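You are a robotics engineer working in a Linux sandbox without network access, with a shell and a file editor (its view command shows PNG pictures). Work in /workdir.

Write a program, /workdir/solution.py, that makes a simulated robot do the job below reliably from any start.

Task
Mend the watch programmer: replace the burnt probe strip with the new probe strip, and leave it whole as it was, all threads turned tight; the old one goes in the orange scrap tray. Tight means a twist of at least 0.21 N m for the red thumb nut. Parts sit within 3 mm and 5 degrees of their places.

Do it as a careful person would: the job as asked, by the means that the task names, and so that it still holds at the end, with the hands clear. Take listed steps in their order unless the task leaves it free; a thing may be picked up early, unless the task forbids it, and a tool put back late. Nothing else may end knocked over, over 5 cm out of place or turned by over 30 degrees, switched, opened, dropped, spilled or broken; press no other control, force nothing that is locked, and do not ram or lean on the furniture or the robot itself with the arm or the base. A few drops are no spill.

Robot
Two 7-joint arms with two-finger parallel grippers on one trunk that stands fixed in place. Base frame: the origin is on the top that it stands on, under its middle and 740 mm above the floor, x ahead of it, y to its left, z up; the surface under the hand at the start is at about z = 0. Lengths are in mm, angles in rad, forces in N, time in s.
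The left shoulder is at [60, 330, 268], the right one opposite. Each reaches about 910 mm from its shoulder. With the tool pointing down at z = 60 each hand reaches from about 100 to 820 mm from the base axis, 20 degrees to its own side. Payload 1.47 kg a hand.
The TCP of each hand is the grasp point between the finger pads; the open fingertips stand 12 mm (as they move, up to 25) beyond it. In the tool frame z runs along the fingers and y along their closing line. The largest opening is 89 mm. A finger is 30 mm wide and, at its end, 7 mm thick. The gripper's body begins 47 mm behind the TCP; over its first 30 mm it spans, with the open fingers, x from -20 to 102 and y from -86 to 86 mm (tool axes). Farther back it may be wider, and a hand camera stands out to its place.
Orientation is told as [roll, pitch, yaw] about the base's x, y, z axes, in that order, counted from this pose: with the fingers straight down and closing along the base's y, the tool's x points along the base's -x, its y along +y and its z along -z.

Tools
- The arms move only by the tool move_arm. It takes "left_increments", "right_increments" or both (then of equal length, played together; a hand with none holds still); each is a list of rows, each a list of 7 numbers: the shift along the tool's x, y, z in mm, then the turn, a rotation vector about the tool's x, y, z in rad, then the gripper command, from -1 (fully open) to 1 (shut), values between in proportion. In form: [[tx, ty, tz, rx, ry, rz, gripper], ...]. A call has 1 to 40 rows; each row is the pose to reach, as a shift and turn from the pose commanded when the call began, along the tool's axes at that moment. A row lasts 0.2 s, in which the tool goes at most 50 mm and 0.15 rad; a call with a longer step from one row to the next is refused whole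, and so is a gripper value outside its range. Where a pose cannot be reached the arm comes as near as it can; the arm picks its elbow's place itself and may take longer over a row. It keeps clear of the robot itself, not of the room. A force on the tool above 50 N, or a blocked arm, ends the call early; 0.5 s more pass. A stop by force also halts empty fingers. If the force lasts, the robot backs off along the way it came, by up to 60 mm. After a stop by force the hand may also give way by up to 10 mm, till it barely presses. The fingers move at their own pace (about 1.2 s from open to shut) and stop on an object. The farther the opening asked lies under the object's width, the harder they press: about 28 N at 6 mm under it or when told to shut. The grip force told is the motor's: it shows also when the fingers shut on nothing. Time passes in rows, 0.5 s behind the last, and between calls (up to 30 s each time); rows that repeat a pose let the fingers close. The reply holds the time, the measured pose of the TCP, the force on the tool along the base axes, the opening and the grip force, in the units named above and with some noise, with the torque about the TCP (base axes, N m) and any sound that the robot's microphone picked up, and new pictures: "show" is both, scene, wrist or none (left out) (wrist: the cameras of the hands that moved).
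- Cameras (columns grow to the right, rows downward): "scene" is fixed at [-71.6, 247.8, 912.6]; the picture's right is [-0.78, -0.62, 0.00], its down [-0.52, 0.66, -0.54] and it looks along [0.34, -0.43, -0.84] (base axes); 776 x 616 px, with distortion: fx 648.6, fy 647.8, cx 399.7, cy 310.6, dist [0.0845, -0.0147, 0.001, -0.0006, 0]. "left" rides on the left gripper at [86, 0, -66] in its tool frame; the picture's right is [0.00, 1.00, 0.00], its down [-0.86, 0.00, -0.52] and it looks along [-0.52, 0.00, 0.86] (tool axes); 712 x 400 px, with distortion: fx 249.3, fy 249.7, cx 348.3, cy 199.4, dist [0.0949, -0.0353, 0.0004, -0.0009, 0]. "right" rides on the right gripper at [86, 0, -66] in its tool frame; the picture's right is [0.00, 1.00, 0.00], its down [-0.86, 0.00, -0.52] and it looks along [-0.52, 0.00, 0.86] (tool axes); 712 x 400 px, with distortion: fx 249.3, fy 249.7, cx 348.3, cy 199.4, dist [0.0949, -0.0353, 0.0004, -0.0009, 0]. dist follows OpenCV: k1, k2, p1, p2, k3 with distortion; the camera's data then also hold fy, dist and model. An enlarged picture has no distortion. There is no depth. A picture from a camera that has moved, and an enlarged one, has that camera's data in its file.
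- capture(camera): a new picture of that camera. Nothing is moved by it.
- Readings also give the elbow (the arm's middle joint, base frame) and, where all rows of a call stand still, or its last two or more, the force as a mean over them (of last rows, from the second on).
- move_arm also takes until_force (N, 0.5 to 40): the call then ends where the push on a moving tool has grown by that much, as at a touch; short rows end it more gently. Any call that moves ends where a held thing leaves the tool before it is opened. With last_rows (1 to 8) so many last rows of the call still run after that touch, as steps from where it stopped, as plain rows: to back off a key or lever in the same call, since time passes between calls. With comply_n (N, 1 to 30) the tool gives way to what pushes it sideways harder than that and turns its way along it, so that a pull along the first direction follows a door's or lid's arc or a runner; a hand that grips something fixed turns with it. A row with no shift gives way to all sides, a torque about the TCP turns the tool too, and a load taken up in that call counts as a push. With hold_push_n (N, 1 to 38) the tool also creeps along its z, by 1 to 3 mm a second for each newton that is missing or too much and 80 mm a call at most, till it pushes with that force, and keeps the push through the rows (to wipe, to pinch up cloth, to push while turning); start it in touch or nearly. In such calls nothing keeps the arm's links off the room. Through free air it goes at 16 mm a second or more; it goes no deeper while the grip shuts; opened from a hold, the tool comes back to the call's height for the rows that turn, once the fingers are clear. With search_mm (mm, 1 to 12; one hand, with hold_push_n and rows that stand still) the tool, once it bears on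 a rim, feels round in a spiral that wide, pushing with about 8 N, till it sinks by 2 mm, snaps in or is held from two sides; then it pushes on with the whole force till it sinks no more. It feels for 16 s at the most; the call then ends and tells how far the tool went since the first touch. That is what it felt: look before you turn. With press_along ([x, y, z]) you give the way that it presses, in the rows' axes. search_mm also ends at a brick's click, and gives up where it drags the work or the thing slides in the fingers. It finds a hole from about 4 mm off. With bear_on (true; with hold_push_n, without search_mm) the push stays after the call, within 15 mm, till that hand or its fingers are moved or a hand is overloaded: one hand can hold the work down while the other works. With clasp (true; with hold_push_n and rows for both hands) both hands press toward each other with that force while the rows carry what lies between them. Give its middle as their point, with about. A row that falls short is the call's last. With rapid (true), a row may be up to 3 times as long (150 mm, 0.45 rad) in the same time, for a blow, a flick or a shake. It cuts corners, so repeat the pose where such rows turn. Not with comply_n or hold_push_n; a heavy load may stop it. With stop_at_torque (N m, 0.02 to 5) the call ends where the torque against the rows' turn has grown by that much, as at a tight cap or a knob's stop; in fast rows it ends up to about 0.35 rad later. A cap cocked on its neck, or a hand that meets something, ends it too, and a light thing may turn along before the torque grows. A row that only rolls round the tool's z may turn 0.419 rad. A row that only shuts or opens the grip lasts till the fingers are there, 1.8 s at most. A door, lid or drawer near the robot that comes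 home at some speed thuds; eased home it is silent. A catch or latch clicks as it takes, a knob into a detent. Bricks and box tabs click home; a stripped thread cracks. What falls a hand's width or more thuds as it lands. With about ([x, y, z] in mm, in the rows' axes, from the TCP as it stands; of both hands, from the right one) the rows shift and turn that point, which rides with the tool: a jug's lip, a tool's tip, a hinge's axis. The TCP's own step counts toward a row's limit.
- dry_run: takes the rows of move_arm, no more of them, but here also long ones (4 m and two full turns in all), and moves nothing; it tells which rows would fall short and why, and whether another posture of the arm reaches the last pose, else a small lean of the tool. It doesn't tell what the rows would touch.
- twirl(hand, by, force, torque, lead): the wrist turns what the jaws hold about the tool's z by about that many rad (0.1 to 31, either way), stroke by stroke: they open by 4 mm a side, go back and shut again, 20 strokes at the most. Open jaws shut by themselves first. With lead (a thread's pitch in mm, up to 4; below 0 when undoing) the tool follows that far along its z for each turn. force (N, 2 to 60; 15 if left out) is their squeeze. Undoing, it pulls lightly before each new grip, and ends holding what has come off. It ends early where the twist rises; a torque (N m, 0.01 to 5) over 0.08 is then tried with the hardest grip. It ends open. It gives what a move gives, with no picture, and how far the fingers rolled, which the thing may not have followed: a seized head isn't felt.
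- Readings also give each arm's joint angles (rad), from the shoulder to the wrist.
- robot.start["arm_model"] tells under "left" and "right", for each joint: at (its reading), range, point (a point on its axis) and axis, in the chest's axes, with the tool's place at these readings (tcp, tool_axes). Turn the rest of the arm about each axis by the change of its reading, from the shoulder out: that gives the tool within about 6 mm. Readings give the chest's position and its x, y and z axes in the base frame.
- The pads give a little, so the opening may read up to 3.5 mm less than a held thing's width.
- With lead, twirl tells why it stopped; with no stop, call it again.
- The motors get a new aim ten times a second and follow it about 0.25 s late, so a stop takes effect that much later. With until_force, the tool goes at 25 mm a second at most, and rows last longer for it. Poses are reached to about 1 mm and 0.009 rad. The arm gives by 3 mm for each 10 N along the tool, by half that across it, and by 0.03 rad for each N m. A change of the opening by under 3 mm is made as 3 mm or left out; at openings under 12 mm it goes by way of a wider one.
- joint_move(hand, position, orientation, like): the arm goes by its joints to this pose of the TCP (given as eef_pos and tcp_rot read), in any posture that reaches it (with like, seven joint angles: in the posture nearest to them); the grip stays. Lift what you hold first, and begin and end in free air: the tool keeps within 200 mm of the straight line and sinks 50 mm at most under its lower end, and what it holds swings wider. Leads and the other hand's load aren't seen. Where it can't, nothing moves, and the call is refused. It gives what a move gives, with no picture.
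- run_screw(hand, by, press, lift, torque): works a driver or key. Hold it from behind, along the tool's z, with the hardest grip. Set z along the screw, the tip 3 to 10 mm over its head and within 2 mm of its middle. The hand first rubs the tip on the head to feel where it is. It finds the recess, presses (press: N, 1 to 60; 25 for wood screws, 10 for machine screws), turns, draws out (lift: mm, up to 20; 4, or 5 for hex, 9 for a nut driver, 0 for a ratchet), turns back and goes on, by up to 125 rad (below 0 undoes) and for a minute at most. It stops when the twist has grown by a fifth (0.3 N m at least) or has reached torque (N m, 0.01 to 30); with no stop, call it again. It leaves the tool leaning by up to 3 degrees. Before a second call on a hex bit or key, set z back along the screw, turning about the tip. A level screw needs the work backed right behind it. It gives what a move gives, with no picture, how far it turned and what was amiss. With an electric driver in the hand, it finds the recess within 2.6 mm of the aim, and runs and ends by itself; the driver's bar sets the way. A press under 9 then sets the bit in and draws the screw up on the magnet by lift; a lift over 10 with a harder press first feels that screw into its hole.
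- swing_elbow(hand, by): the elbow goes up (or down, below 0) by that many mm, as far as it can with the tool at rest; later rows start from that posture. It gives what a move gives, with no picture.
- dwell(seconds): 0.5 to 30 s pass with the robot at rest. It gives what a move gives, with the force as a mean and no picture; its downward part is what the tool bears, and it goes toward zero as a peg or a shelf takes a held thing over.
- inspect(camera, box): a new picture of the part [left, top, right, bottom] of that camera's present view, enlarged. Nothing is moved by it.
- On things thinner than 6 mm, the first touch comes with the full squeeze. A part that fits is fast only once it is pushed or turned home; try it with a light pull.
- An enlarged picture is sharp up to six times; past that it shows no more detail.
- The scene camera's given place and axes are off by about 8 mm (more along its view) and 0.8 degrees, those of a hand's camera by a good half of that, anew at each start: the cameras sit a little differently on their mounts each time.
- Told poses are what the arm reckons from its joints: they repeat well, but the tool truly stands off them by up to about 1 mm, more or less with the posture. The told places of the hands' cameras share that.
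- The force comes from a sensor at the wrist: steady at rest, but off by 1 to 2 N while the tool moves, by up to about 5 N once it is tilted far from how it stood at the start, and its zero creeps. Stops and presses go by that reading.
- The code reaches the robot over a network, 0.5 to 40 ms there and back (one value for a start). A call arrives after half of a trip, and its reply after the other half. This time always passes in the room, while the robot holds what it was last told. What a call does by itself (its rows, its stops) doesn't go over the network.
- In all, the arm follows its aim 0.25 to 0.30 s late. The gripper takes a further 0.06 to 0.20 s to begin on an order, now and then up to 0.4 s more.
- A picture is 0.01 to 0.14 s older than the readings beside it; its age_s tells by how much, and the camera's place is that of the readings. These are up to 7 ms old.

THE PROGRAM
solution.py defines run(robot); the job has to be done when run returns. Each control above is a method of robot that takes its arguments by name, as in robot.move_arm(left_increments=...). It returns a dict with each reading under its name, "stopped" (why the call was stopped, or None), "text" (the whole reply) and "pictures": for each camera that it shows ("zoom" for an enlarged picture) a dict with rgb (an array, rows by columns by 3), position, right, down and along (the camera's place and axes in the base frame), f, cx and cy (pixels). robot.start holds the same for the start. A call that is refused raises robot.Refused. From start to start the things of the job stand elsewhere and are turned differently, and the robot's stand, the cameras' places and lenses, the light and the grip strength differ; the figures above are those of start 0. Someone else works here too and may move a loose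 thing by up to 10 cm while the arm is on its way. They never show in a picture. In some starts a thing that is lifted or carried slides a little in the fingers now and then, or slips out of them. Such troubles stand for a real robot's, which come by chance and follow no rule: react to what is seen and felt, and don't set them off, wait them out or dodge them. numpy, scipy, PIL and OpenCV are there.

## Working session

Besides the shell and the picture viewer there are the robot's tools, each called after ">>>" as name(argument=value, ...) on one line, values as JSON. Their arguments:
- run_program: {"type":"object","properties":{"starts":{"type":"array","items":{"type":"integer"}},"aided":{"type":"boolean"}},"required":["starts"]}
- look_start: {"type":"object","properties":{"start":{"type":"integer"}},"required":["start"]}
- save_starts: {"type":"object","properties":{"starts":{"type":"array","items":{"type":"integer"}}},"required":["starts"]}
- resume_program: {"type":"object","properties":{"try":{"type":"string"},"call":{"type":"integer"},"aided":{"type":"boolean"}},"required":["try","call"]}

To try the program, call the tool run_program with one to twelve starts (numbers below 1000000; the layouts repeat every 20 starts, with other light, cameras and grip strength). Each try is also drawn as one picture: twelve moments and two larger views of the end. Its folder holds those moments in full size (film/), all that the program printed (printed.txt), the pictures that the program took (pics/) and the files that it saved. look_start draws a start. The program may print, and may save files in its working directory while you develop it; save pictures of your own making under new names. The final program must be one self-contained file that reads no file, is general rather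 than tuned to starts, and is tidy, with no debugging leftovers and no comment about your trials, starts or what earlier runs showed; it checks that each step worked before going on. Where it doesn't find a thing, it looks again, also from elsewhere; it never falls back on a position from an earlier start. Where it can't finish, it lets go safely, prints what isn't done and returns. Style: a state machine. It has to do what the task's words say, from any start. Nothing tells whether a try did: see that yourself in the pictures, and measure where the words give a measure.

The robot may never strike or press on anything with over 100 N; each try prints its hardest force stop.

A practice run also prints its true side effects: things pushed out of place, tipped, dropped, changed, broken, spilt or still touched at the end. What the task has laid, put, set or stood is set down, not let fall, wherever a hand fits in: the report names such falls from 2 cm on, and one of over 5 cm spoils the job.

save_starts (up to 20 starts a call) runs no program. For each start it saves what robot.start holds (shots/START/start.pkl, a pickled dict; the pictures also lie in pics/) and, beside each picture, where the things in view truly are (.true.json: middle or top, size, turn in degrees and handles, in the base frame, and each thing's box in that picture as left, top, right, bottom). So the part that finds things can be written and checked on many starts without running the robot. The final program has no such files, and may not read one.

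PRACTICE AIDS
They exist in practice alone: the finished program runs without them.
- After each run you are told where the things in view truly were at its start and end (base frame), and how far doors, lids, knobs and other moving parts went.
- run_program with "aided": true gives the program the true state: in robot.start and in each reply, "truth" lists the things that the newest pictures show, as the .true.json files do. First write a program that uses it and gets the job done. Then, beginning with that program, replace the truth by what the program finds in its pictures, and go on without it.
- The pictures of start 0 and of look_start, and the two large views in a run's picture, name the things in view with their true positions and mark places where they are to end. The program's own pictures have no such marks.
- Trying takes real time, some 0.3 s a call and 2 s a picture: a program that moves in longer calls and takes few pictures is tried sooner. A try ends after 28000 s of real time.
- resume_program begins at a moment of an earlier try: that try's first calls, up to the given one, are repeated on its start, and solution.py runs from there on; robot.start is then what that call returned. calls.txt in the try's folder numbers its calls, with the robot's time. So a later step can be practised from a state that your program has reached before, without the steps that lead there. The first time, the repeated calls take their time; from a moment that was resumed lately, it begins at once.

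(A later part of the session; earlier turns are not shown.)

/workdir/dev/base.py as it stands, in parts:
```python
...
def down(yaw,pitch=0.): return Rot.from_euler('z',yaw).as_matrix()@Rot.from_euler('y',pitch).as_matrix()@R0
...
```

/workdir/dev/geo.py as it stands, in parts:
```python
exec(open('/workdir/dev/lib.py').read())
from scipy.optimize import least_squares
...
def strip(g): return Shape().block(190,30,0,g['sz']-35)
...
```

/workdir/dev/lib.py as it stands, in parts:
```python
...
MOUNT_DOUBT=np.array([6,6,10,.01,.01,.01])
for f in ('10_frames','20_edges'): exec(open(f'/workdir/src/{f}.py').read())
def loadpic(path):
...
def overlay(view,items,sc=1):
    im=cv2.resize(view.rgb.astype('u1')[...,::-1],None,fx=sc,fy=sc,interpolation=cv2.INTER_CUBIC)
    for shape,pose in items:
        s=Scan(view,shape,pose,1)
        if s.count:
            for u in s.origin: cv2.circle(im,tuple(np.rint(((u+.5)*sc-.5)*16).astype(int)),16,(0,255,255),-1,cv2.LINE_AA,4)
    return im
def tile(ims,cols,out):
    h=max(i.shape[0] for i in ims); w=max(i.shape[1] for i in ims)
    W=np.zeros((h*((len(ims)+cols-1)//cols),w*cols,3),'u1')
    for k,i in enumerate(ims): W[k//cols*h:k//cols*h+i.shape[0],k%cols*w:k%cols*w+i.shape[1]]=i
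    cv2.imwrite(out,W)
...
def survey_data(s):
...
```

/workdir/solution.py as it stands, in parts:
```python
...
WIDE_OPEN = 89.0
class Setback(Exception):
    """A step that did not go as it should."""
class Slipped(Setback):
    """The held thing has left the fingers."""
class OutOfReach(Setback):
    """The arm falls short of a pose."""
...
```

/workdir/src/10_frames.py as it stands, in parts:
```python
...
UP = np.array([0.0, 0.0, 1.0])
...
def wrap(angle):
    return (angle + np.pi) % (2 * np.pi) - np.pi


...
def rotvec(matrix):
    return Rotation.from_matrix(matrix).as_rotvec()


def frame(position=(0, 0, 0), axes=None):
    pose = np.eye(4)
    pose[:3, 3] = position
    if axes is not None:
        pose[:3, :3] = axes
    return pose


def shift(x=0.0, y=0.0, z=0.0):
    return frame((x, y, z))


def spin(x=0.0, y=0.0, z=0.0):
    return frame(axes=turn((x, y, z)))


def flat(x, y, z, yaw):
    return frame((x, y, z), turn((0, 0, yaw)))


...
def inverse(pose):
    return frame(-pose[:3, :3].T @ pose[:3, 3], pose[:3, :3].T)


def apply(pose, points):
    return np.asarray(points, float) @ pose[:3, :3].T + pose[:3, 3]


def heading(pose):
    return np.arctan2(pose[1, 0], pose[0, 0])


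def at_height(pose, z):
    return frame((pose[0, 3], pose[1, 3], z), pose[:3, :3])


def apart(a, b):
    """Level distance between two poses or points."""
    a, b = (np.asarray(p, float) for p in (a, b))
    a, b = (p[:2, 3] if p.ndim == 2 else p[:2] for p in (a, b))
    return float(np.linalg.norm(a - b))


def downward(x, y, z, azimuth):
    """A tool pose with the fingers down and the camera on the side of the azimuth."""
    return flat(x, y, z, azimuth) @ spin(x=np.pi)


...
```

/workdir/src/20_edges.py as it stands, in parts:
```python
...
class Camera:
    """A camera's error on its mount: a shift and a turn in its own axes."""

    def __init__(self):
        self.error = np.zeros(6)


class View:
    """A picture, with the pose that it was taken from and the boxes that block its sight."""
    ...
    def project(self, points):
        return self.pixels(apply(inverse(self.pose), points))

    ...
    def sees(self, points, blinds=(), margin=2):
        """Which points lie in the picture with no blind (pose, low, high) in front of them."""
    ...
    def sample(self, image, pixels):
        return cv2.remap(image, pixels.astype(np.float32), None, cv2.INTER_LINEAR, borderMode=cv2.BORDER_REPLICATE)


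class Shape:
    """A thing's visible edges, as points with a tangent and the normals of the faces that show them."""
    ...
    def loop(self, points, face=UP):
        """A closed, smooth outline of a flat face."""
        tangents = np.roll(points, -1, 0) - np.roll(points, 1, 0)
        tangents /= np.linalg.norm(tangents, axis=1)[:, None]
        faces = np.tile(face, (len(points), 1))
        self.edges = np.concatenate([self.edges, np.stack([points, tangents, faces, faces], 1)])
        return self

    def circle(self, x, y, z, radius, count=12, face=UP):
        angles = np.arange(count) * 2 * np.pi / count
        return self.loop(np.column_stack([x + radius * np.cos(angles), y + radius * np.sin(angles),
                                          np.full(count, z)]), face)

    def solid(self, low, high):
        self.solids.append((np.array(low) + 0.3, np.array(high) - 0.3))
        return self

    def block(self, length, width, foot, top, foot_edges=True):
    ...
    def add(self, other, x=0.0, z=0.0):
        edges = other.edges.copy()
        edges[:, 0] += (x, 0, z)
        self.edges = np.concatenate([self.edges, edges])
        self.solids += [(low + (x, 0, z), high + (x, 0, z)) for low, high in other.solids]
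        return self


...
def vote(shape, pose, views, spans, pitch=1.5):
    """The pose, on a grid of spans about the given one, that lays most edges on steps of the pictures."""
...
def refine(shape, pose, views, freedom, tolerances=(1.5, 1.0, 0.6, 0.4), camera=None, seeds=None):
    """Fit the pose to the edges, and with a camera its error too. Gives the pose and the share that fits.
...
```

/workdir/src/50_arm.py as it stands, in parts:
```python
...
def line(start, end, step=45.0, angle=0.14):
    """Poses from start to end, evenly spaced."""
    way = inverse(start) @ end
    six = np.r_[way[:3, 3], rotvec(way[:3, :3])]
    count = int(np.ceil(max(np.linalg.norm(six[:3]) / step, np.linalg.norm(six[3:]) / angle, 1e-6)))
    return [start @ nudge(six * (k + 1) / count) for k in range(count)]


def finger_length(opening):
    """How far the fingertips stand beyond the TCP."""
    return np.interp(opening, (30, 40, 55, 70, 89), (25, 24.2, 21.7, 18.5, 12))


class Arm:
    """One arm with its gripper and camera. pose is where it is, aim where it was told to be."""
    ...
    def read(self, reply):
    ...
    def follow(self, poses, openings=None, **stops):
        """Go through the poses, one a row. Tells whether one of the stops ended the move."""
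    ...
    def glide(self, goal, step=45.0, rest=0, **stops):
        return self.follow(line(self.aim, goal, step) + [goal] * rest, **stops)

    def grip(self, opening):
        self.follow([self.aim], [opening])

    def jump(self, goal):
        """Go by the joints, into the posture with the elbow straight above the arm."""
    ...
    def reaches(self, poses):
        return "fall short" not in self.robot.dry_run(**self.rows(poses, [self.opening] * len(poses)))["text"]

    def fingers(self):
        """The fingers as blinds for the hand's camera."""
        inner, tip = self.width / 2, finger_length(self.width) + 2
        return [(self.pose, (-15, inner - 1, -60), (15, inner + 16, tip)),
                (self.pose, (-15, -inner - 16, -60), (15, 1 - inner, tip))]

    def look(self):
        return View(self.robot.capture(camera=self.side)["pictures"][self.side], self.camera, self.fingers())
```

View /workdir/m0.png

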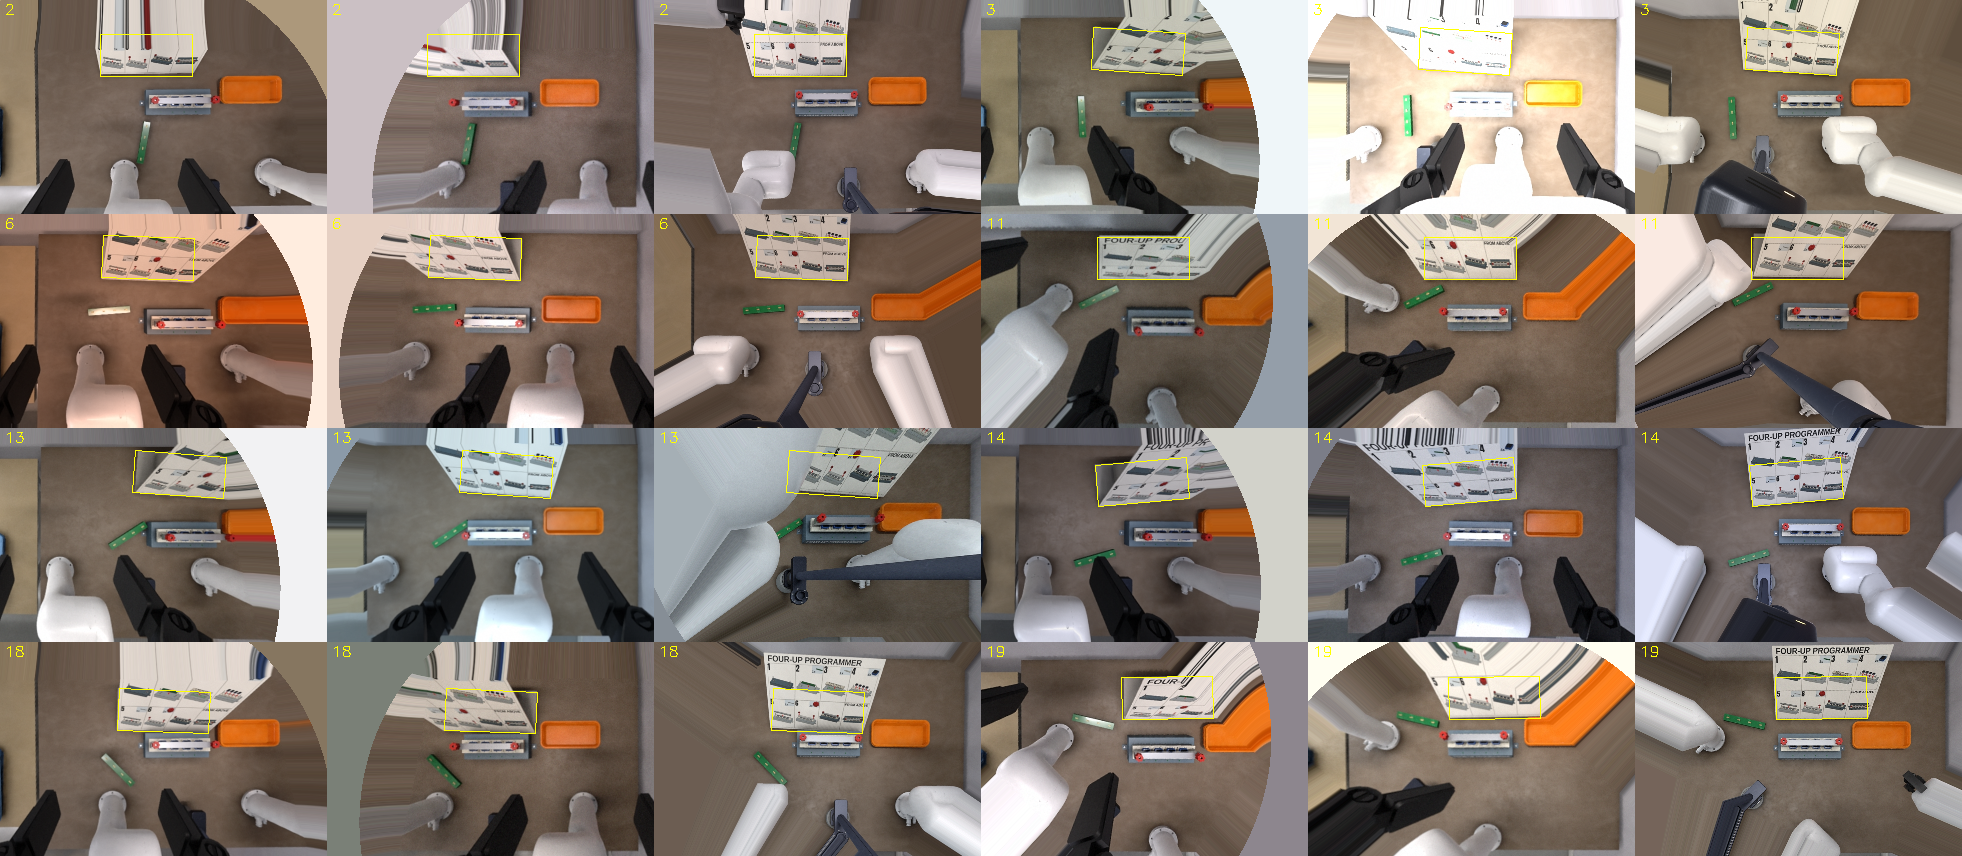

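```bash
cd /workdir; python3 dev/geo.py | head -1 | fold -w 200
cat > src/30_shapes.py <<'EOF'


# ---------------------------------------------------------------- what the things look like

STUD_X, STUD_TOP = 115.0, 100.0
NESTS_X = (-75.0, -25.0, 25.0, 75.0)
LEAFLET_WIDTH, LEAFLET_DEPTH, LEAFLET_HEIGHT = 420.0, 193.0, 265.0


def rounded(length, width, radius, x, z):
    """Points on the corners of a rounded rectangle."""
    angles = np.concatenate([np.radians(np.linspace(1, 89, 5) + 90 * quarter) for quarter in range(4)])
    ring = np.column_stack([np.cos(angles), np.sin(angles)])
    ring = radius * ring + np.sign(ring) * (length / 2 - radius, width / 2 - radius)
    return np.column_stack([ring[:, 0] + x, ring[:, 1], np.full(len(ring), z)])


def base_shape():
    shape = Shape().block(277.6, 107, 0, 35, foot_edges=False)
    for x in NESTS_X:
        shape.circle(x, -43.8, 35.6, 2.5, count=8)
    for end in (-1, 1):
        shape.circle(end * STUD_X, 0, 47, 9, count=16).circle(end * STUD_X, 0, STUD_TOP - 0.3, 2.95)
        shape.solid((end * STUD_X - 4, -4, 47), (end * STUD_X + 4, 4, STUD_TOP - 0.3))
        for side in (-1, 1):
            shape.line((end * 98.8, side * 5.6, 40), (end * 98.8, side * 18.7, 40), UP)
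            shape.line((end * 85.7, side * 18.7, 40), (end * 98.8, side * 18.7, 40), UP)
    return shape


def strip_shape():
    shape = Shape().block(190, 30, 0, 11.6)
    for x in NESTS_X:
        shape.loop(rounded(13, 5, 1, x, 13)[[0, 4, 5, 9, 10, 14, 15, 19]])
    return shape


def module_shape():
    return Shape().loop(rounded(27.5, 33.2, 5, 0, 11)).solid((-15, -18, 0), (15, 18, 10))


def plate_shape():
    shape = Shape().block(256, 54, 0, 8).circle(-STUD_X, 0, 8, 4.7).circle(STUD_X, 0, 8, 4.7)
    for x in NESTS_X:
        shape.add(module_shape(), x, 8)
    return shape


def bar_shape():
    return Shape().block(256, 24, 6.5, 18).circle(-STUD_X, 0, 18, 4.7).circle(STUD_X, 0, 18, 4.7)


def nut_shape(lobes=True):
    shape = Shape().circle(0, 0, 19, 4.3, count=16)
    if not lobes:
        return shape.solid((-14, -14, 7), (14, 14, 19))
    angles = np.arange(56) * 2 * np.pi / 56
    radii = 13.5 + 1.63 * np.cos(7 * angles)
    return shape.loop(np.column_stack([radii * np.cos(angles), radii * np.sin(angles), np.full(56, 19)]))


def whole_shape():
    shape = base_shape().add(plate_shape(), z=47).add(bar_shape(), z=66)
    return shape.add(nut_shape(lobes=False), -STUD_X, 84).add(nut_shape(lobes=False), STUD_X, 84)


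def leaflet_shape():
    """The leaflet leans back from its foot edge, which its frame lies on."""
    half, face = LEAFLET_WIDTH / 2, np.array([0, -0.81, 0.59])
    shape = Shape().line((-half, 0, 1), (half, 0, 1), face)
    for x in (-half, half):
        shape.line((x, 0, 1), (x, 0.6 * LEAFLET_DEPTH, 0.6 * LEAFLET_HEIGHT), face)
    return shape
EOF
cat > src/40_colours.py <<'EOF'


# ---------------------------------------------------------------- finding things by their colour

TABLE_BROWN = np.array([112.0, 93.0, 78.0], np.float32)


def ramp(value, low, high):
    return np.clip((value - low) / (high - low), 0, 1)


def table_colour(view):
    """The commonest colour of the table in front of the robot."""
    points = np.stack(np.meshgrid(np.arange(100, 460, 8.0), np.arange(-420, 420, 8.0), [0.0]), -1).reshape(-1, 3)
    colours = view.sample(view.smooth, view.project(points[view.sees(points)])[None])[0]
    logs = np.log(colours[colours[:, 0] > colours[:, 2]] + 5)
    logs = logs[::len(logs) // 400 + 1]
    tones = np.column_stack([0.25 * logs[:, 1], logs[:, 0] - logs[:, 1], logs[:, 1] - logs[:, 2]])
    near = np.linalg.norm(tones[:, None] - tones, axis=2) < 0.07
    return np.exp(np.median(logs[near[near.sum(1).argmax()]], 0)) - 5


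def balanced(view):
    """The picture's channels as if the table had its usual brown."""
    return np.moveaxis((view.smooth + 3) * (TABLE_BROWN + 3) / (view.camera.table + 3), 2, 0)


def red(view):
    r, g, b = balanced(view)
    return ramp((r - np.maximum(g, b)) / r, 0.25, 0.4) * ramp((g - b) / r, 0.2, 0.13) * ramp(r, 40, 70)


def orange(view):
    r, g, b = balanced(view)
    return ramp((r - b) / r, 0.42, 0.55) * ramp((g - b) / r, 0.12, 0.19) * ramp(r, 60, 100)


def green(view):
    r, g, b = balanced(view)
    return ramp((g - np.maximum(r, b)) / g, 0.0, 0.12) * ramp(g, 20, 35)


def brown(view):
    r, g, b = np.log(balanced(view) / (TABLE_BROWN[:, None, None] + 3))
    return ramp(np.hypot(r - g, g - b), 0.11, 0.06) * ramp(np.abs(g + 0.1), 0.7, 0.5)


def pale(view):
    r, g, b = balanced(view)
    washed_out = ramp(view.smooth.min(2), 240, 250)
    return np.maximum(ramp(g, 105, 135) * ramp(b / r, 0.72, 0.8), washed_out)


def not_brown(view):
    return 1 - brown(view)


class Chart:
    """A level grid over a part of the table, which pictures are laid onto."""

    def __init__(self, low=(0, -720), high=(760, 620), cell=4.0):
        self.low, self.cell = np.array(low, float), cell
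        self.points = np.stack(np.meshgrid(*(np.arange(a, b, cell) for a, b in zip(low, high)), [0.0],
                                           indexing="ij"), -1)[:, :, 0]

    @classmethod
    def around(cls, pose, reach, cell=3.0):
        return cls(pose[:2, 3] - reach, pose[:2, 3] + reach, cell)

    def paint(self, view, colour, level, blinds=()):
        """How much of the colour each cell has, and which cells the view sees."""
        points = self.points + level * UP
        seen = view.sees(points, blinds)
        return view.sample(colour(view).astype(np.float32), view.project(points)) * seen, seen

    def at(self, image, points):
        cells = np.rint((points[..., :2] - self.low) / self.cell).astype(int)
        inside = np.all((cells >= 0) & (cells < image.shape), -1)
        cells[~inside] = 0
        return image[cells[..., 0], cells[..., 1]] * inside

    def best(self, image, patches, rims, yaws):
        """The pose where the image is full in the patches and empty in the rims: boxes (x, y, length, width)."""
        reach = max(np.hypot(abs(x) + length / 2, abs(y) + width / 2) for x, y, length, width in rims)
        steps = np.arange(-int(reach / self.cell), int(reach / self.cell) + 1) * self.cell
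        grid = np.stack(np.meshgrid(steps, steps, [0.0], indexing="ij"), -1)[:, :, 0]
        found = []
        for yaw in yaws:
            local = apply(spin(z=-yaw), grid)
            inner, outer = (np.max([ramp(length / 2 - np.abs(local[..., 0] - x), -self.cell / 2, self.cell / 2)
                                    * ramp(width / 2 - np.abs(local[..., 1] - y), -self.cell / 2, self.cell / 2)
                                    for x, y, length, width in boxes], 0) for boxes in (patches, rims))
            outer = outer * (1 - inner)
            scores = cv2.filter2D(image.astype(np.float32), -1, inner / inner.sum() - outer / outer.sum(),
                                  borderType=cv2.BORDER_CONSTANT)
            cell = np.unravel_index(scores.argmax(), scores.shape)
            found.append((float(scores[cell]), flat(*self.points[cell], yaw)))
        return max(found, key=lambda pair: pair[0])


@dataclass
class Blot:
    """A thing from afar: patches of one colour, each of this size, at these places along it."""

    colour: object
    top: float
    length: float
    width: float
    places: tuple = (0.0,)

    def find(self, views, chart, foot=0.0, blinds=()):
        """The best match in any of the views: a score up to 1, and the pose."""
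        patches = [(x, 0, self.length, self.width) for x in self.places]
        rims = [(x, 0, self.length + 28, self.width + 28) for x in self.places]
        span = np.ptp(self.places) + self.length - self.width
        yaws = np.linspace(0, np.pi, int(np.clip(span / 4, 1, 48)), endpoint=False)
        score, pose = max((chart.best(chart.paint(view, self.colour, foot + self.top, blinds)[0], patches, rims, yaws)
                           for view in views), key=lambda pair: pair[0])
        return score, at_height(pose, foot)


NUT_PAIR = Blot(red, 100, 26, 26, (-STUD_X, STUD_X))
TRAY_BLOT = Blot(orange, 28, 256, 116)


def find_leaflet(views, device):
    """The leaflet behind the device, by its foot edge: a score and the pose."""
    chart = Chart.around(device @ shift(y=200), 520, cell=5.0)
    painted = [chart.paint(view, lambda v: pale(v) - brown(v), 0) for view in views]
    image = sum(paint for paint, _ in painted) / np.maximum(sum(seen for _, seen in painted), 1)
    image[apply(inverse(device), chart.points)[..., 1] < 0] = 0
    return chart.best(image / 2, [(0, 15, LEAFLET_WIDTH, 30)], [(0, 5, LEAFLET_WIDTH + 120, 50)],
                      heading(device) + np.linspace(-0.5, 0.5, 41))
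EOF
sed -i "s/for f in ('10_frames','20_edges')/for f in ('00_header','10_frames','20_edges','30_shapes','40_colours')/" dev/lib.py
cat > dev/t6.py <<'EOF'
exec(open('/workdir/dev/lib.py').read())
import time
def err(p,t,per=np.pi):
    d=inverse(t)@p; return f'{d[0,3]:4.0f}{d[1,3]:4.0f}{np.degrees((heading(d)+per/2)%per-per/2):4.0f}'
ims=[]
for s in range(20):
    V,D,T,c=survey_data(s); out=f'{s:2d}'; t0=time.time()
    for v in V['park']: v.camera.table=table_colour(v)
    ch=Chart()
    for name,b,t in (('dev',NUT_PAIR,D),('tray',TRAY_BLOT,T['orange scrap tray']),('strip',Blot(green,10,190,30),T['new probe strip'])):
        R=[b.find([v],ch) for v in V['park']]
        out+=f' | {name} '+' '.join(f'{r[0]:.2f}' for r in R)+err(max(R,key=lambda r:r[0])[1],t)
    sc,p=find_leaflet(V['park'],D)
    print(out,'| leaf %.2f'%sc,err(p,T['leaflet']@shift(y=-96.5)),round(time.time()-t0,1))
    if s in (3,6,13,14):
        for v in V['park']:
            ims.append(cv2.resize(v.rgb[...,::-1].astype('u1'),(330,200)))
            m=np.dstack([pale(v)*255+brown(v)*50,green(v)*255+orange(v)*140+pale(v)*255+brown(v)*70,red(v)*255+orange(v)*255+pale(v)*255+brown(v)*100]).clip(0,255).astype('u1')
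            ims.append(cv2.resize(m,(330,200)))
tile(ims,6,'m0.png')
EOF
python3 dev/t6.py
```

```text
{'bl': 277.59, 'bw': 108.56, 'sz': 46.63, 'shr': 8.97, 'tz': 99.67, 'tr': 2.95, 'kz': 40.17, 'ku': 98.78, 'kv': 18.7, 'iu': 96.7, 'iv': 16.62, 'ku0': 85.7, 'kv0': 5.61, 'ly': -43.81, 'lz': 35.59, 'lr'
: 2.54, 'phr': 4.49, 'ml': 27.45, 'mw': 33.16, 'mr': 5.02, 'mz': 19.04, 'nu': 20.08, 'nv': 23.07, 'niu': 17.93, 'niv': 20.91, 'bf': 6.83, 'bhr': 4.51}
 0 | dev 0.79 0.76 0.82  -5   6   0 | tray 0.47 0.74 0.58  -5  -4  -3 | strip 0.61 0.73 0.81   0  -5   0 | leaf 0.71   -1   4   0 1.7
 1 | dev 0.79 0.79 0.83   9   0   0 | tray 0.50 0.73 0.71   1  -2   3 | strip 0.42 0.69 0.76   6 -10   0 | leaf 0.83    1   1   1 1.8
 2 | dev 0.79 0.80 0.85  -9   0   0 | tray 0.61 0.72 0.66  -1   2  -3 | strip 0.74 0.67 0.69  -3   1   2 | leaf 0.80   -7   2   0 1.8
 3 | dev 0.79 0.19 0.82  -5  -2   0 | tray 0.14 0.71 0.63  -5   4  -3 | strip 0.70 0.72 0.81  -3   8   1 | leaf 0.81   -4   6  -0 1.5
 4 | dev 0.77 0.77 0.85   5   2   0 | tray 0.56 0.65 0.53   5   0   3 | strip 0.79 0.60 0.56  -1   6  -2 | leaf 0.74   -3  -0   0 1.7
 5 | dev 0.76 0.76 0.79  19   4   0 | tray 0.65 0.72 0.61   7   6   3 | strip 0.20 0.72 0.78 -14   9  -2 | leaf 0.81   15   4   1 1.7
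 6 | dev 0.78 0.76 0.77  -3  -6   0 | tray 0.62 0.76 0.75   1  -4  -3 | strip 0.28 0.81 0.82   5  -4   0 | leaf 0.82   -2  -3  -1 1.5
 7 | dev 0.77 0.75 0.84  -7   0   0 | tray 0.37 0.73 0.64  -7   6  -3 | strip 0.75 0.74 0.79   4  -9  -2 | leaf 0.79   -1   3   0 1.7
 8 | dev 0.79 0.79 0.81  15 -12   0 | tray 0.62 0.70 0.64  -1   2   3 | strip 0.41 0.82 0.83  17 -13   0 | leaf 0.78    8  -2  -0 1.7
 9 | dev 0.79 0.77 0.81  -9   4   0 | tray 0.47 0.69 0.74 -13   2  -3 | strip 0.57 0.77 0.83   8   1  -1 | leaf 0.76   -4  -3   0 1.7
10 | dev 0.78 0.76 0.80 -15 -14   0 | tray 0.53 0.74 0.73   5  -4  -3 | strip 0.56 0.72 0.77  15  -6  -2 | leaf 0.71    5  -5  -0 1.7
11 | dev 0.78 0.82 0.78  -1  -5   0 | tray 0.64 0.68 0.51  -9  -9  -1 | strip 0.74 0.67 0.77  -3  -7   1 | leaf 0.66    5  -1   0 1.7
12 | dev 0.77 0.73 0.77 -15 -10   0 | tray 0.29 0.63 0.66 -19  -8   3 | strip 0.65 0.74 0.84   8  -5   1 | leaf 0.80   -2  -6   1 1.7
13 | dev 0.78 0.73 0.75   3  -2   0 | tray 0.13 0.66 0.60   3   8   3 | strip 0.75 0.80 0.59  -0  -2  -2 | leaf 0.68   12   5   1 1.7
14 | dev 0.74 0.67 0.78  -5  -6   0 | tray 0.20 0.79 0.74  -5  -4  -3 | strip 0.60 0.79 0.82   2   2   2 | leaf 0.84   -4  -3  -1 1.8
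15 | dev 0.81 0.76 0.82  -1   0   0 | tray 0.46 0.71 0.58   3  -2   3 | strip 0.71 0.81 0.84   2  -3   1 | leaf 0.81    4   2   1 1.7
16 | dev 0.80 0.71 0.82   5   8   0 | tray 0.34 0.63 0.66   9  10   3 | strip 0.76 0.75 0.79  -7  -7  -2 | leaf 0.76    2   3   0 1.7
17 | dev 0.76 0.76 0.81  17  -2   0 | tray 0.64 0.69 0.67   1   8  -3 | strip 0.83 0.75 0.83  -5   6   2 | leaf 0.82   -7   6   0 1.7
18 | dev 0.78 0.81 0.81  -3   6   0 | tray 0.64 0.68 0.63   1   4   3 | strip 0.73 0.70 0.83 -13  -1   0 | leaf 0.51   -9   8   1 1.5
19 | dev 0.78 0.82 0.78   2   5   0 | tray 0.55 0.54 0.66  -1  -6  -1 | strip 0.43 0.79 0.80  -2  -6  -0 | leaf 0.74    5   1   0 1.5
```

View /workdir/m0.png

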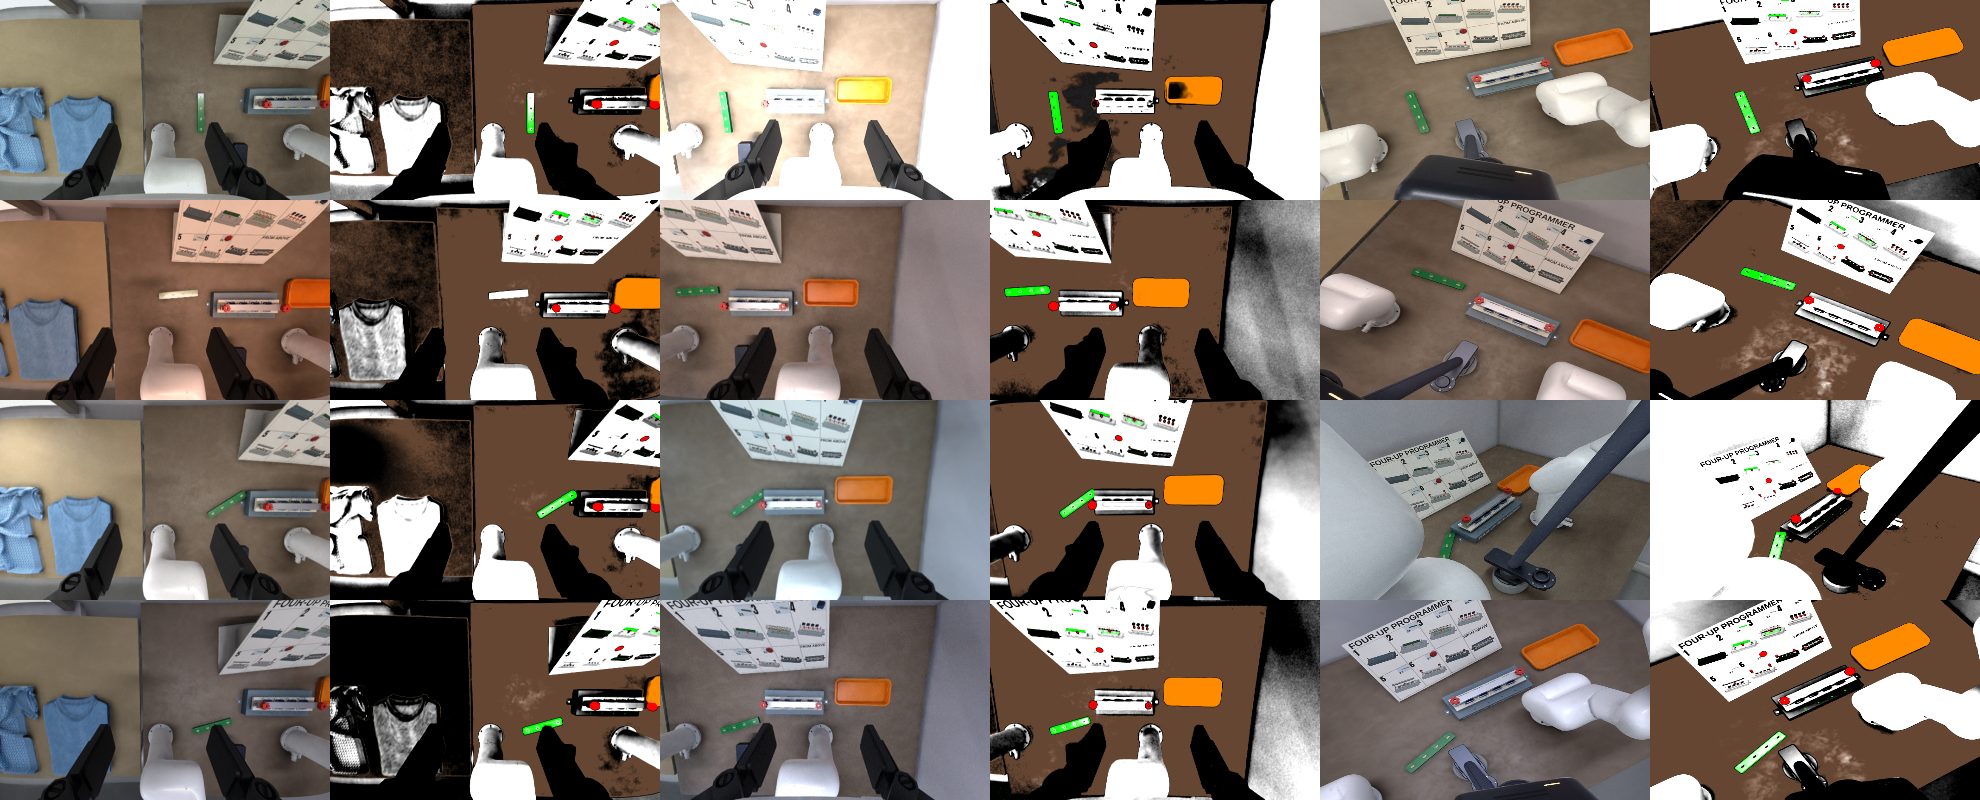

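```bash
cd /workdir; sed -i 's/Shape().block(277.6, 107, 0/Shape().block(277.6, 108, 0/; s/8, 4\.7)/8, 4.5)/g; s/18, 4\.7)/18, 4.5)/g; s/block(256, 24, 6.5, 18)/block(256, 24, 6.8, 18)/' src/30_shapes.py
python3 - <<'EOF'
s=open('/workdir/src/30_shapes.py').read()
s=s[:s.index('\n\ndef leaflet_shape')]
open('/workdir/src/30_shapes.py','w').write(s)
EOF
cat > dev/t7.py <<'EOF'
exec(open('/workdir/dev/lib.py').read())
import time
def calibrate(views, guess, camera, log=False):
    shape=whole_shape()
    seeds=[]
    for v in views:
        p=vote(shape,guess,[v],(27,27,21,0,0,.05),3); p=vote(shape,p,[v],(6,6,6,0,0,.025))
        seeds.append(refine(shape,p,[v],(5,5,5,.015,.015,.02)))
    if log: print([(round(s,2),(inverse(guess)@p)[:3,3].round()) for p,s in seeds])
    top=max(s for p,s in seeds)
    good=[k for k,(p,s) in enumerate(seeds) if s>.85*top]
    pose,share=refine(shape,guess,[views[k] for k in good],(20,20,0,0,0,.05),(1,1,.6),camera,[seeds[k][0] for k in good])
    pose,share=refine(shape,pose,views,(3,3,0,0,0,.02),(1.5,1,.6,.4,.4),camera)
    return pose,share,len(good)
res={}
for s in (map(int,sys.argv[1:]) if sys.argv[1:] else range(20)):
    V,D,T,c=survey_data(s)
    for v in V['park']: v.camera.table=table_colour(v)
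    g=NUT_PAIR.find(V['park'],Chart())[1]
    if (inverse(g)@frame())[1,3]>0: g=g@spin(z=np.pi)
    for side in ('left','right'):
        t0=time.time(); p,sh,n=calibrate(V[side],g,c[side],bool(sys.argv[1:])); d=inverse(D)@p
        each=np.array([(inverse(p)@refine(whole_shape(),p,[v],(2,2,0,0,0,.01),(.6,.4))[0])[:2,3] for v in V[side]])
        print(f'{s:2d} {side:5s} n{n} share {sh:.2f} d {d[0,3]:5.1f} {d[1,3]:5.1f} {heading(d)*115:5.2f} scatter {np.abs(each).max():.2f}',c[side].error[:3].round(1),c[side].error[3:].round(3),round(time.time()-t0,1))
        res[s,side]=c[side].error
        if sys.argv[1:]: tile([overlay(v,[(whole_shape(),p)],1.3) for v in V[side]],2,f'm_{side}.png')
EOF
python3 dev/t7.py
```

```text
 0 left  n4 share 0.81 d   0.9  -0.5  0.57 scatter 0.11 [5.7 1.6 2.5] [-0.001 -0.    -0.002] 0.6
 0 right n3 share 0.78 d  -1.1   0.2 -0.21 scatter 0.23 [ 2.6 -3.  -6.7] [0.002 0.002 0.   ] 0.5
 1 left  n4 share 0.72 d  -1.7   0.9  0.67 scatter 0.18 [ 3.8  0.6 15.1] [ 0.006 -0.004 -0.003] 0.6
 1 right n3 share 0.85 d  -0.8  -1.5  0.60 scatter 0.18 [-0.4 -0.8  1.8] [0.    0.001 0.001] 0.5
 2 left  n4 share 0.81 d   0.0   0.7  1.22 scatter 0.07 [-2.8  2.9  2.4] [-0.005  0.004  0.004] 0.5
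 2 right n4 share 0.72 d  -0.7   0.1  0.19 scatter 0.11 [-0.1  1.1 -6.9] [-0. -0. -0.] 0.5
 3 left  n4 share 0.79 d   1.5   1.2  1.08 scatter 0.20 [-1.5  1.3 -8.9] [-0.002  0.001  0.002] 0.6
 3 right n4 share 0.75 d  -1.0  -0.3 -0.91 scatter 0.27 [ -1.2   2.8 -11.9] [-0.005 -0.002 -0.001] 0.5
 4 left  n4 share 0.75 d   0.6  -0.5  0.03 scatter 0.07 [-0.9  1.4 -5.1] [ 0.    -0.007 -0.004] 0.5
 4 right n4 share 0.80 d  -0.3   0.5  0.65 scatter 0.05 [-3.5 -1.5  2.6] [0.003 0.001 0.002] 0.5
 5 left  n4 share 0.76 d   0.5  -0.9 -0.29 scatter 0.06 [-1.8  1.2  5.5] [-0.007 -0.004 -0.002] 0.5
 5 right n4 share 0.72 d   0.7   0.4  0.87 scatter 0.12 [-5.3 -1.3  3.9] [-0.007 -0.001  0.001] 0.5
 6 left  n4 share 0.75 d   0.6  -0.5 -0.38 scatter 0.13 [-0.7  0.2 -1.2] [0.013 0.005 0.003] 0.6
 6 right n4 share 0.75 d   1.3   0.5 -1.24 scatter 0.35 [ 1.2 -1.1 -2.9] [ 0.005 -0.001 -0.001] 0.6
 7 left  n4 share 0.77 d  -0.3   1.0 -0.92 scatter 0.25 [-1.3 -0.8  5.1] [0.001 0.004 0.003] 0.6
 7 right n4 share 0.84 d  -1.2   0.1 -0.62 scatter 0.17 [ 2.8  2.9 -3.6] [-0.003  0.002  0.001] 0.6
 8 left  n4 share 0.77 d   0.5   0.3  0.27 scatter 0.34 [ 2.7 -5.  14.6] [0.001 0.003 0.001] 0.5
 8 right n3 share 0.82 d  -1.4   0.2  0.59 scatter 0.15 [0.5 2.4 5.8] [0.001 0.002 0.002] 0.5
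 9 left  n3 share 0.68 d  -0.7   0.3 -0.04 scatter 0.10 [ 2.  -2.5 -5.3] [ 0.009 -0.001 -0.001] 0.5
 9 right n3 share 0.83 d   0.2  -2.0  0.65 scatter 0.27 [ 4.8 -0.9  1.3] [ 0.005 -0.008 -0.006] 0.5
10 left  n2 share 0.78 d  -0.0  -0.9  0.21 scatter 0.29 [0.8 0.7 4.9] [-0.002 -0.006 -0.003] 0.5
10 right n3 share 0.74 d   1.4  -1.1 -0.14 scatter 0.13 [-0.8  3.9 -6.8] [ 0.01  -0.006 -0.003] 0.5
11 left  n3 share 0.69 d  -0.9  -2.1 -0.54 scatter 0.12 [-0.3  4.9  5.7] [-0.002  0.001  0.001] 0.5
11 right n4 share 0.75 d   1.0  -1.3 -0.29 scatter 0.48 [ 1.9 -2.9 -8.2] [-0.     0.001  0.   ] 0.6
12 left  n4 share 0.76 d   0.6   0.5 -0.14 scatter 0.09 [ 2.7 -2.6  5.9] [0.003 0.003 0.001] 0.5
12 right n3 share 0.82 d  -0.8   0.6  0.35 scatter 0.12 [-2.  -3.5  3.1] [ 0.003 -0.002 -0.001] 0.5
13 left  n4 share 0.75 d   1.0  -0.5  0.01 scatter 0.14 [-4.1  2.5 -2.8] [ 0.007 -0.007 -0.003] 0.6
13 right n4 share 0.76 d   0.8   1.0  0.59 scatter 0.26 [2.3 4.4 1.2] [ 0.    -0.002 -0.002] 0.6
14 left  n4 share 0.78 d  -0.9  -0.4 -0.96 scatter 0.14 [0.3 1.4 1.4] [-0.003  0.002  0.001] 0.5
14 right n4 share 0.79 d   0.3  -1.3 -1.22 scatter 0.09 [ 3.6  0.1 -8.8] [ 0.    -0.007 -0.006] 0.5
15 left  n4 share 0.71 d  -0.3   0.9 -0.31 scatter 0.25 [1.7 1.  9.1] [-0.001  0.004  0.002] 0.5
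15 right n4 share 0.83 d  -0.9   0.2  0.62 scatter 0.11 [-0.2 -0.6 -3.5] [ 0.002 -0.006 -0.004] 0.5
16 left  n3 share 0.81 d  -0.1   0.6  0.95 scatter 0.14 [ 3.8 -4.3 -4.5] [-0.004 -0.004 -0.003] 0.5
16 right n4 share 0.81 d  -0.4  -0.6 -0.99 scatter 0.25 [-0.5 -2.5  5.9] [0.002 0.003 0.002] 0.5
17 left  n3 share 0.73 d   0.1   0.8  0.03 scatter 0.17 [ 0.8  6.  -3.8] [0.002 0.006 0.004] 0.5
17 right n3 share 0.77 d  -1.6  -0.1 -0.78 scatter 0.28 [-3.4  5.9  4.9] [ 0.001 -0.     0.001] 0.5
18 left  n3 share 0.74 d   0.2   0.4  1.33 scatter 0.27 [ 2.2  3.3 -5. ] [-0.001  0.005  0.002] 0.5
18 right n4 share 0.74 d  -1.0   1.5  1.01 scatter 0.12 [2.1 0.  5.1] [ 0.001 -0.003 -0.003] 0.4
19 left  n4 share 0.79 d  -1.1   0.3  0.55 scatter 0.13 [-3.2  0.4  3.5] [-0.009 -0.003 -0.001] 0.6
19 right n4 share 0.70 d  -0.3  -0.6  0.27 scatter 0.09 [ 0.4 -0.3 -0.4] [-0.009  0.    -0.   ] 0.6
```

```bash
cd /workdir; python3 - <<'EOF'
s=open('src/40_colours.py').read()
s=s.replace('''        """How much of the colour each cell has, and which cells the view sees."""
        points = self.points + level * UP
        seen = view.sees(points, blinds)
        return view.sample(colour(view).astype(np.float32), view.project(points)) * seen, seen
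''','''        """How much of the colour each cell has; NaN where the view doesn't see it."""
        points = self.points + level * UP
        amount = view.sample(colour(view).astype(np.float32), view.project(points))
        return np.where(view.sees(points, blinds), amount, np.nan)
''')
s=s.replace('''        span = np.ptp(self.places) + self.length - self.width
        yaws = np.linspace(0, np.pi, int(np.clip(span / 4, 1, 48)), endpoint=False)
        score, pose = max((chart.best(chart.paint(view, self.colour, foot + self.top, blinds)[0], patches, rims, yaws)
                           for view in views), key=lambda pair: pair[0])
''','''        is_round = np.ptp(self.places) + self.length == self.width
        yaws = np.linspace(0, np.pi, 1 if is_round else 48, endpoint=False)
        images = [np.nan_to_num(chart.paint(view, self.colour, foot + self.top, blinds), nan=0.2) for view in views]
        score, pose = max((chart.best(image, patches, rims, yaws) for image in images), key=lambda pair: pair[0])
''')
s=s.replace('''    painted = [chart.paint(view, lambda v: pale(v) - brown(v), 0) for view in views]
    image = sum(paint for paint, _ in painted) / np.maximum(sum(seen for _, seen in painted), 1)
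''','''    images = np.array([chart.paint(view, lambda v: pale(v) - brown(v), 0) for view in views])
    image = np.nansum(images, 0) / np.maximum(np.isfinite(images).sum(0), 1)
''')
s=s.replace("borderType=cv2.BORDER_CONSTANT","borderType=cv2.BORDER_REPLICATE")
open('src/40_colours.py','w').write(s)
s=open('src/20_edges.py').read()
s=s.replace('''    """A camera's error on its mount: a shift and a turn in its own axes."""

    def __init__(self):
        self.error = np.zeros(6)
''','''    """What is learnt about a camera: its error on the mount, in its own axes, and how it sees the table."""

    def __init__(self):
        self.error = np.zeros(6)
        self.table = None
''')
open('src/20_edges.py','w').write(s)
s=open('src/10_frames.py').read()
s=s.replace('''def apart(a, b):''','''def raised(pose, by):
    return shift(z=by) @ pose


def tilt(pose):
    return float(np.arccos(np.clip(pose[2, 2], -1, 1)))


def apart(a, b):''')
open('src/10_frames.py','w').write(s)
s=open('src/50_arm.py').read()
s=s.replace('''    def grip(self, opening):''','''    def settle(self, goal):
        """Go to a pose in free air, and take out what the arm falls short of it."""
        self.glide(goal, step=20, rest=1)
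        for _ in range(2):
            miss = inverse(goal) @ self.pose
            if np.abs(miss[:2, 3]).max() < 0.35 and np.abs(rotvec(miss[:3, :3])).max() < 0.003:
                break
            self.aim = self.pose
            self.glide(goal, rest=1)

    def grip(self, opening):''')
open('src/50_arm.py','w').write(s)
EOF
cat > src/45_parts.py <<'EOF'


# ---------------------------------------------------------------- the parts

@dataclass(eq=False)
class Kind:
    """What a kind of part looks like and how it is held."""

    shape: Shape
    blot: Blot
    size: tuple          # length, width, height
    grip_height: float   # of the TCP above its foot
    grip_places: tuple   # of the TCP along it, toward the camera; the best one first
    symmetry: int        # how many ways round it fits
    entry: float         # how far above its seat it meets the studs or the brackets

    @property
    def opening(self):
        return self.size[1] + 22

    @property
    def squeeze(self):
        """The opening for a full grip; not narrower, so that empty fingers catch nothing else."""
        return self.size[1] - 8

    @property
    def box(self):
        length, width, height = self.size
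        return np.array([-length / 2, -width / 2, 0]), np.array([length / 2, width / 2, height])

    @property
    def underside(self):
        length, width, _ = self.size
        return np.array([(x, y, 0) for x in np.linspace(-length / 2, length / 2, int(length / 20) + 2)
                         for y in (-width / 2, 0, width / 2)])


NUT = Kind(nut_shape(), Blot(red, 16, 26, 26), (30, 30, 19), 28.0, (0,), 7, 16.0)
BAR = Kind(bar_shape(), Blot(not_brown, 14, 256, 26), (256, 24, 18), 30.0, (30, 45, 15), 2, 27.2)
PLATE = Kind(plate_shape(), Blot(not_brown, 8, 256, 54), (256, 54, 19), 22.5, (28, 15, 45), 1, 53.0)
STRIP = Kind(strip_shape(), Blot(green, 10, 190, 30), (190, 30, 20), 26.0, (15, 30, 45, 60, 0, -20, -40, -60), 2, 5.0)


class Place(enum.Enum):
    SEAT = "on the programmer"
    TABLE = "on the table"
    TRAY = "in the scrap tray"


@dataclass(eq=False)
class Part:
    name: str
    kind: Kind
    seat: np.ndarray         # in the programmer's frame
    place: Place = None      # None while it is in none of them
    pose: np.ndarray = None


def fit(kind, guess, view, spans, freedom):
    """The pose of a part near the guess by its edges, and the share of them that fits."""
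    phases = np.linspace(-1, 1, 6, endpoint=False) * np.pi / 7 if kind is NUT else [0]
    fits = [refine(kind.shape, vote(kind.shape, guess @ spin(z=phase), [view], spans), [view], freedom)
            for phase in phases]
    return max(fits, key=lambda pair: pair[1])


def calibrate(views, guess, camera):
    """Find a camera's error from its views of the whole programmer. Gives that one's pose and the share that fits."""
    shape = whole_shape()
    seeds = []
    for view in views:
        rough = vote(shape, guess, [view], (27, 27, 21, 0, 0, 0.05), pitch=3)
        rough = vote(shape, rough, [view], (6, 6, 6, 0, 0, 0.025))
        seeds.append(refine(shape, rough, [view], (5, 5, 5, 0.015, 0.015, 0.02)))
    best = max(share for _, share in seeds)
    good = [k for k, (_, share) in enumerate(seeds) if share >= 0.85 * best]
    pose, _ = refine(shape, guess, [views[k] for k in good], (20, 20, 0, 0, 0, 0.05), (1, 1, 0.6), camera,
                     [seeds[k][0] for k in good])
    return refine(shape, pose, views, (3, 3, 0, 0, 0, 0.02), (1.5, 1, 0.6, 0.4, 0.4), camera)
EOF
cat > src/60_planning.py <<'EOF'


# ---------------------------------------------------------------- room to move in

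CARRY_FLOOR = 45.0
MARGIN = 9.0


def hand_balls(opening):
    """The hand as balls (x, y, z, radius) in the tool's frame."""
    half, tip = opening / 2, finger_length(opening)
    one_side = [(-7, half + 4, tip - 6, 6), (7, half + 4, tip - 6, 6), (0, half + 9, tip - 26, 16),
                (0, half + 16, -30, 22), (0, half + 18, -66, 24), (0, 35, -100, 42)]
    middle = [(84, 0, -68, 24), (55, 0, -95, 28), (0, 0, -70, 24), (0, 0, -150, 52), (0, 0, -210, 70), (0, 0, -270, 90)]
    return np.array(one_side + [(x, -y, z, r) for x, y, z, r in one_side] + middle, float)


def load_balls(kind, held):
    points = apply(held, kind.underside)
    return np.column_stack([points, np.zeros(len(points))])


def clearance(poses, balls, obstacles):
    """For each pose, the least gap between the balls and the obstacles (pose, low, high, rounding)."""
    centres = np.einsum("nij,mj->nmi", poses[:, :3, :3], balls[:, :3]) + poses[:, None, :3, 3]
    gaps = np.full(len(poses), np.inf)
    for pose, low, high, rounding in obstacles:
        local = apply(inverse(pose), centres)
        outside = np.linalg.norm(np.maximum(np.maximum(low - local, local - high), 0), axis=2)
        gaps = np.minimum(gaps, (outside - balls[:, 3]).min(1) - rounding)
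    return gaps


def nearest_reach(z):
    """How near to its own base a hand gets with its fingers down."""
    return np.interp(z, (25, 60, 120), (185, 172, 155))


class Room:
    """What stands on the table, and which poses and ways are good for the arms."""

    def __init__(self, arms, parts):
        self.arms, self.parts = arms, parts
        self.device = self.tray = self.leaflet = None
        self.chart = Chart()
        self.bare = self.inland = None
        self.spoilt = []

    def map_table(self, views):
        """Note how far each cell is from anything that isn't bare table, and from the table's outline."""
        bare = np.any([self.chart.paint(view, brown, 0) > 0.5 for view in views], 0)
        bare = ndimage.binary_opening(ndimage.binary_closing(bare, border_value=1), iterations=3)
        labels, _ = ndimage.label(bare)
        table = labels == np.bincount(labels[bare]).argmax()
        outline = cv2.fillConvexPoly(np.zeros(bare.shape, np.uint8),
                                     cv2.convexHull(cv2.findNonZero(table.astype(np.uint8))), 1)
        self.bare, self.inland = (ndimage.distance_transform_edt(mask) * self.chart.cell for mask in (table, outline))

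    def fixtures(self):
        """The leaflet, the arms' columns and the camera stand."""
        half, lean = LEAFLET_WIDTH / 2 + 10, np.arctan2(LEAFLET_HEIGHT, LEAFLET_DEPTH)
        boxes = [(self.leaflet @ spin(x=lean), (-half, 0, -160), (half, np.hypot(LEAFLET_HEIGHT, LEAFLET_DEPTH), 0), 4),
                 (frame(), (0, 0, 0), (0, 0, 700), 48), (frame(), (0, 0, 150), (0, 0, 200), 70)]
        for arm in self.arms:
            boxes += [(shift(*arm.base), (0, 0, 0), (0, 0, 300), 48), (shift(*arm.base), (0, 0, 270), (0, 0, 300), 85)]
        return boxes

    def things(self, but=None, at=None):
        """The low things, but for one part and for what makes up the place that the hand is at."""
        boxes = [(part.pose, *part.kind.box, 0) for part in self.parts
                 if part is not but and part.place is Place.TABLE]
        if at is not Place.SEAT:
            boxes += [(self.device, (-140, -55, 0), (140, 55, 35), 0), (self.device, (-160, -9, 0), (160, 9, 9), 0),
                      (self.device, (-131, -27, 0), (131, 27, 106), 0)]
        if at is not Place.TRAY:
            boxes.append((self.tray, (-130, -60, 0), (130, 60, 34), 0))
        return boxes

    def blinds(self, but=None, at=None):
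        return [box[:3] for box in self.fixtures()[:1] + self.things(but, at)]

    def strain(self, arm, poses, opening, obstacles):
        """How awkward each pose is for the arm; infinite where it is out of reach or the hand has no room."""
        places = poses[:, :2, 3]
        other = next(each for each in self.arms if each is not arm)
        reach, roll = np.linalg.norm(places - arm.base, axis=1), np.abs(arm.roll(poses))
        from_other, from_stand = np.linalg.norm(places - other.base, axis=1), np.linalg.norm(places, axis=1)
        gap = clearance(poses, hand_balls(opening), obstacles)
        cost = (4 * ramp(reach, 260, 150) ** 2 + 3 * ramp(reach, 480, 700) ** 2 + 2 * ramp(roll, 1.5, 2.7) ** 2
                + 3 * ramp(from_other, 250, 160) ** 2 + 3 * ramp(from_stand, 190, 110) ** 2 + 3 * ramp(gap, 25, 0) ** 2)
        for spoilt_arm, pose in self.spoilt:
            if spoilt_arm is arm:
                cost += 6 * ((np.linalg.norm(places - pose[:2, 3], axis=1) < 25) & (poses[:, :3, 0] @ pose[:3, 0] > 0.8))
        possible = ((reach > nearest_reach(poses[:, 2, 3])) & (reach < 700) & (roll < 2.7)
                    & (from_other > 160) & (from_stand > 110) & (gap > 1))
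        return np.where(possible, cost, np.inf)

    def route(self, arm, start, goal, balls, but=None):
        """Waypoints from start to goal, as low as the things between allow; None if there is no way."""
        obstacles = self.fixtures() + self.things(but)
        rolls = arm.roll(start), arm.roll(goal)
        count = int(max(apart(start, goal) / 25, abs(rolls[1] - rolls[0]) / 0.14)) + 2
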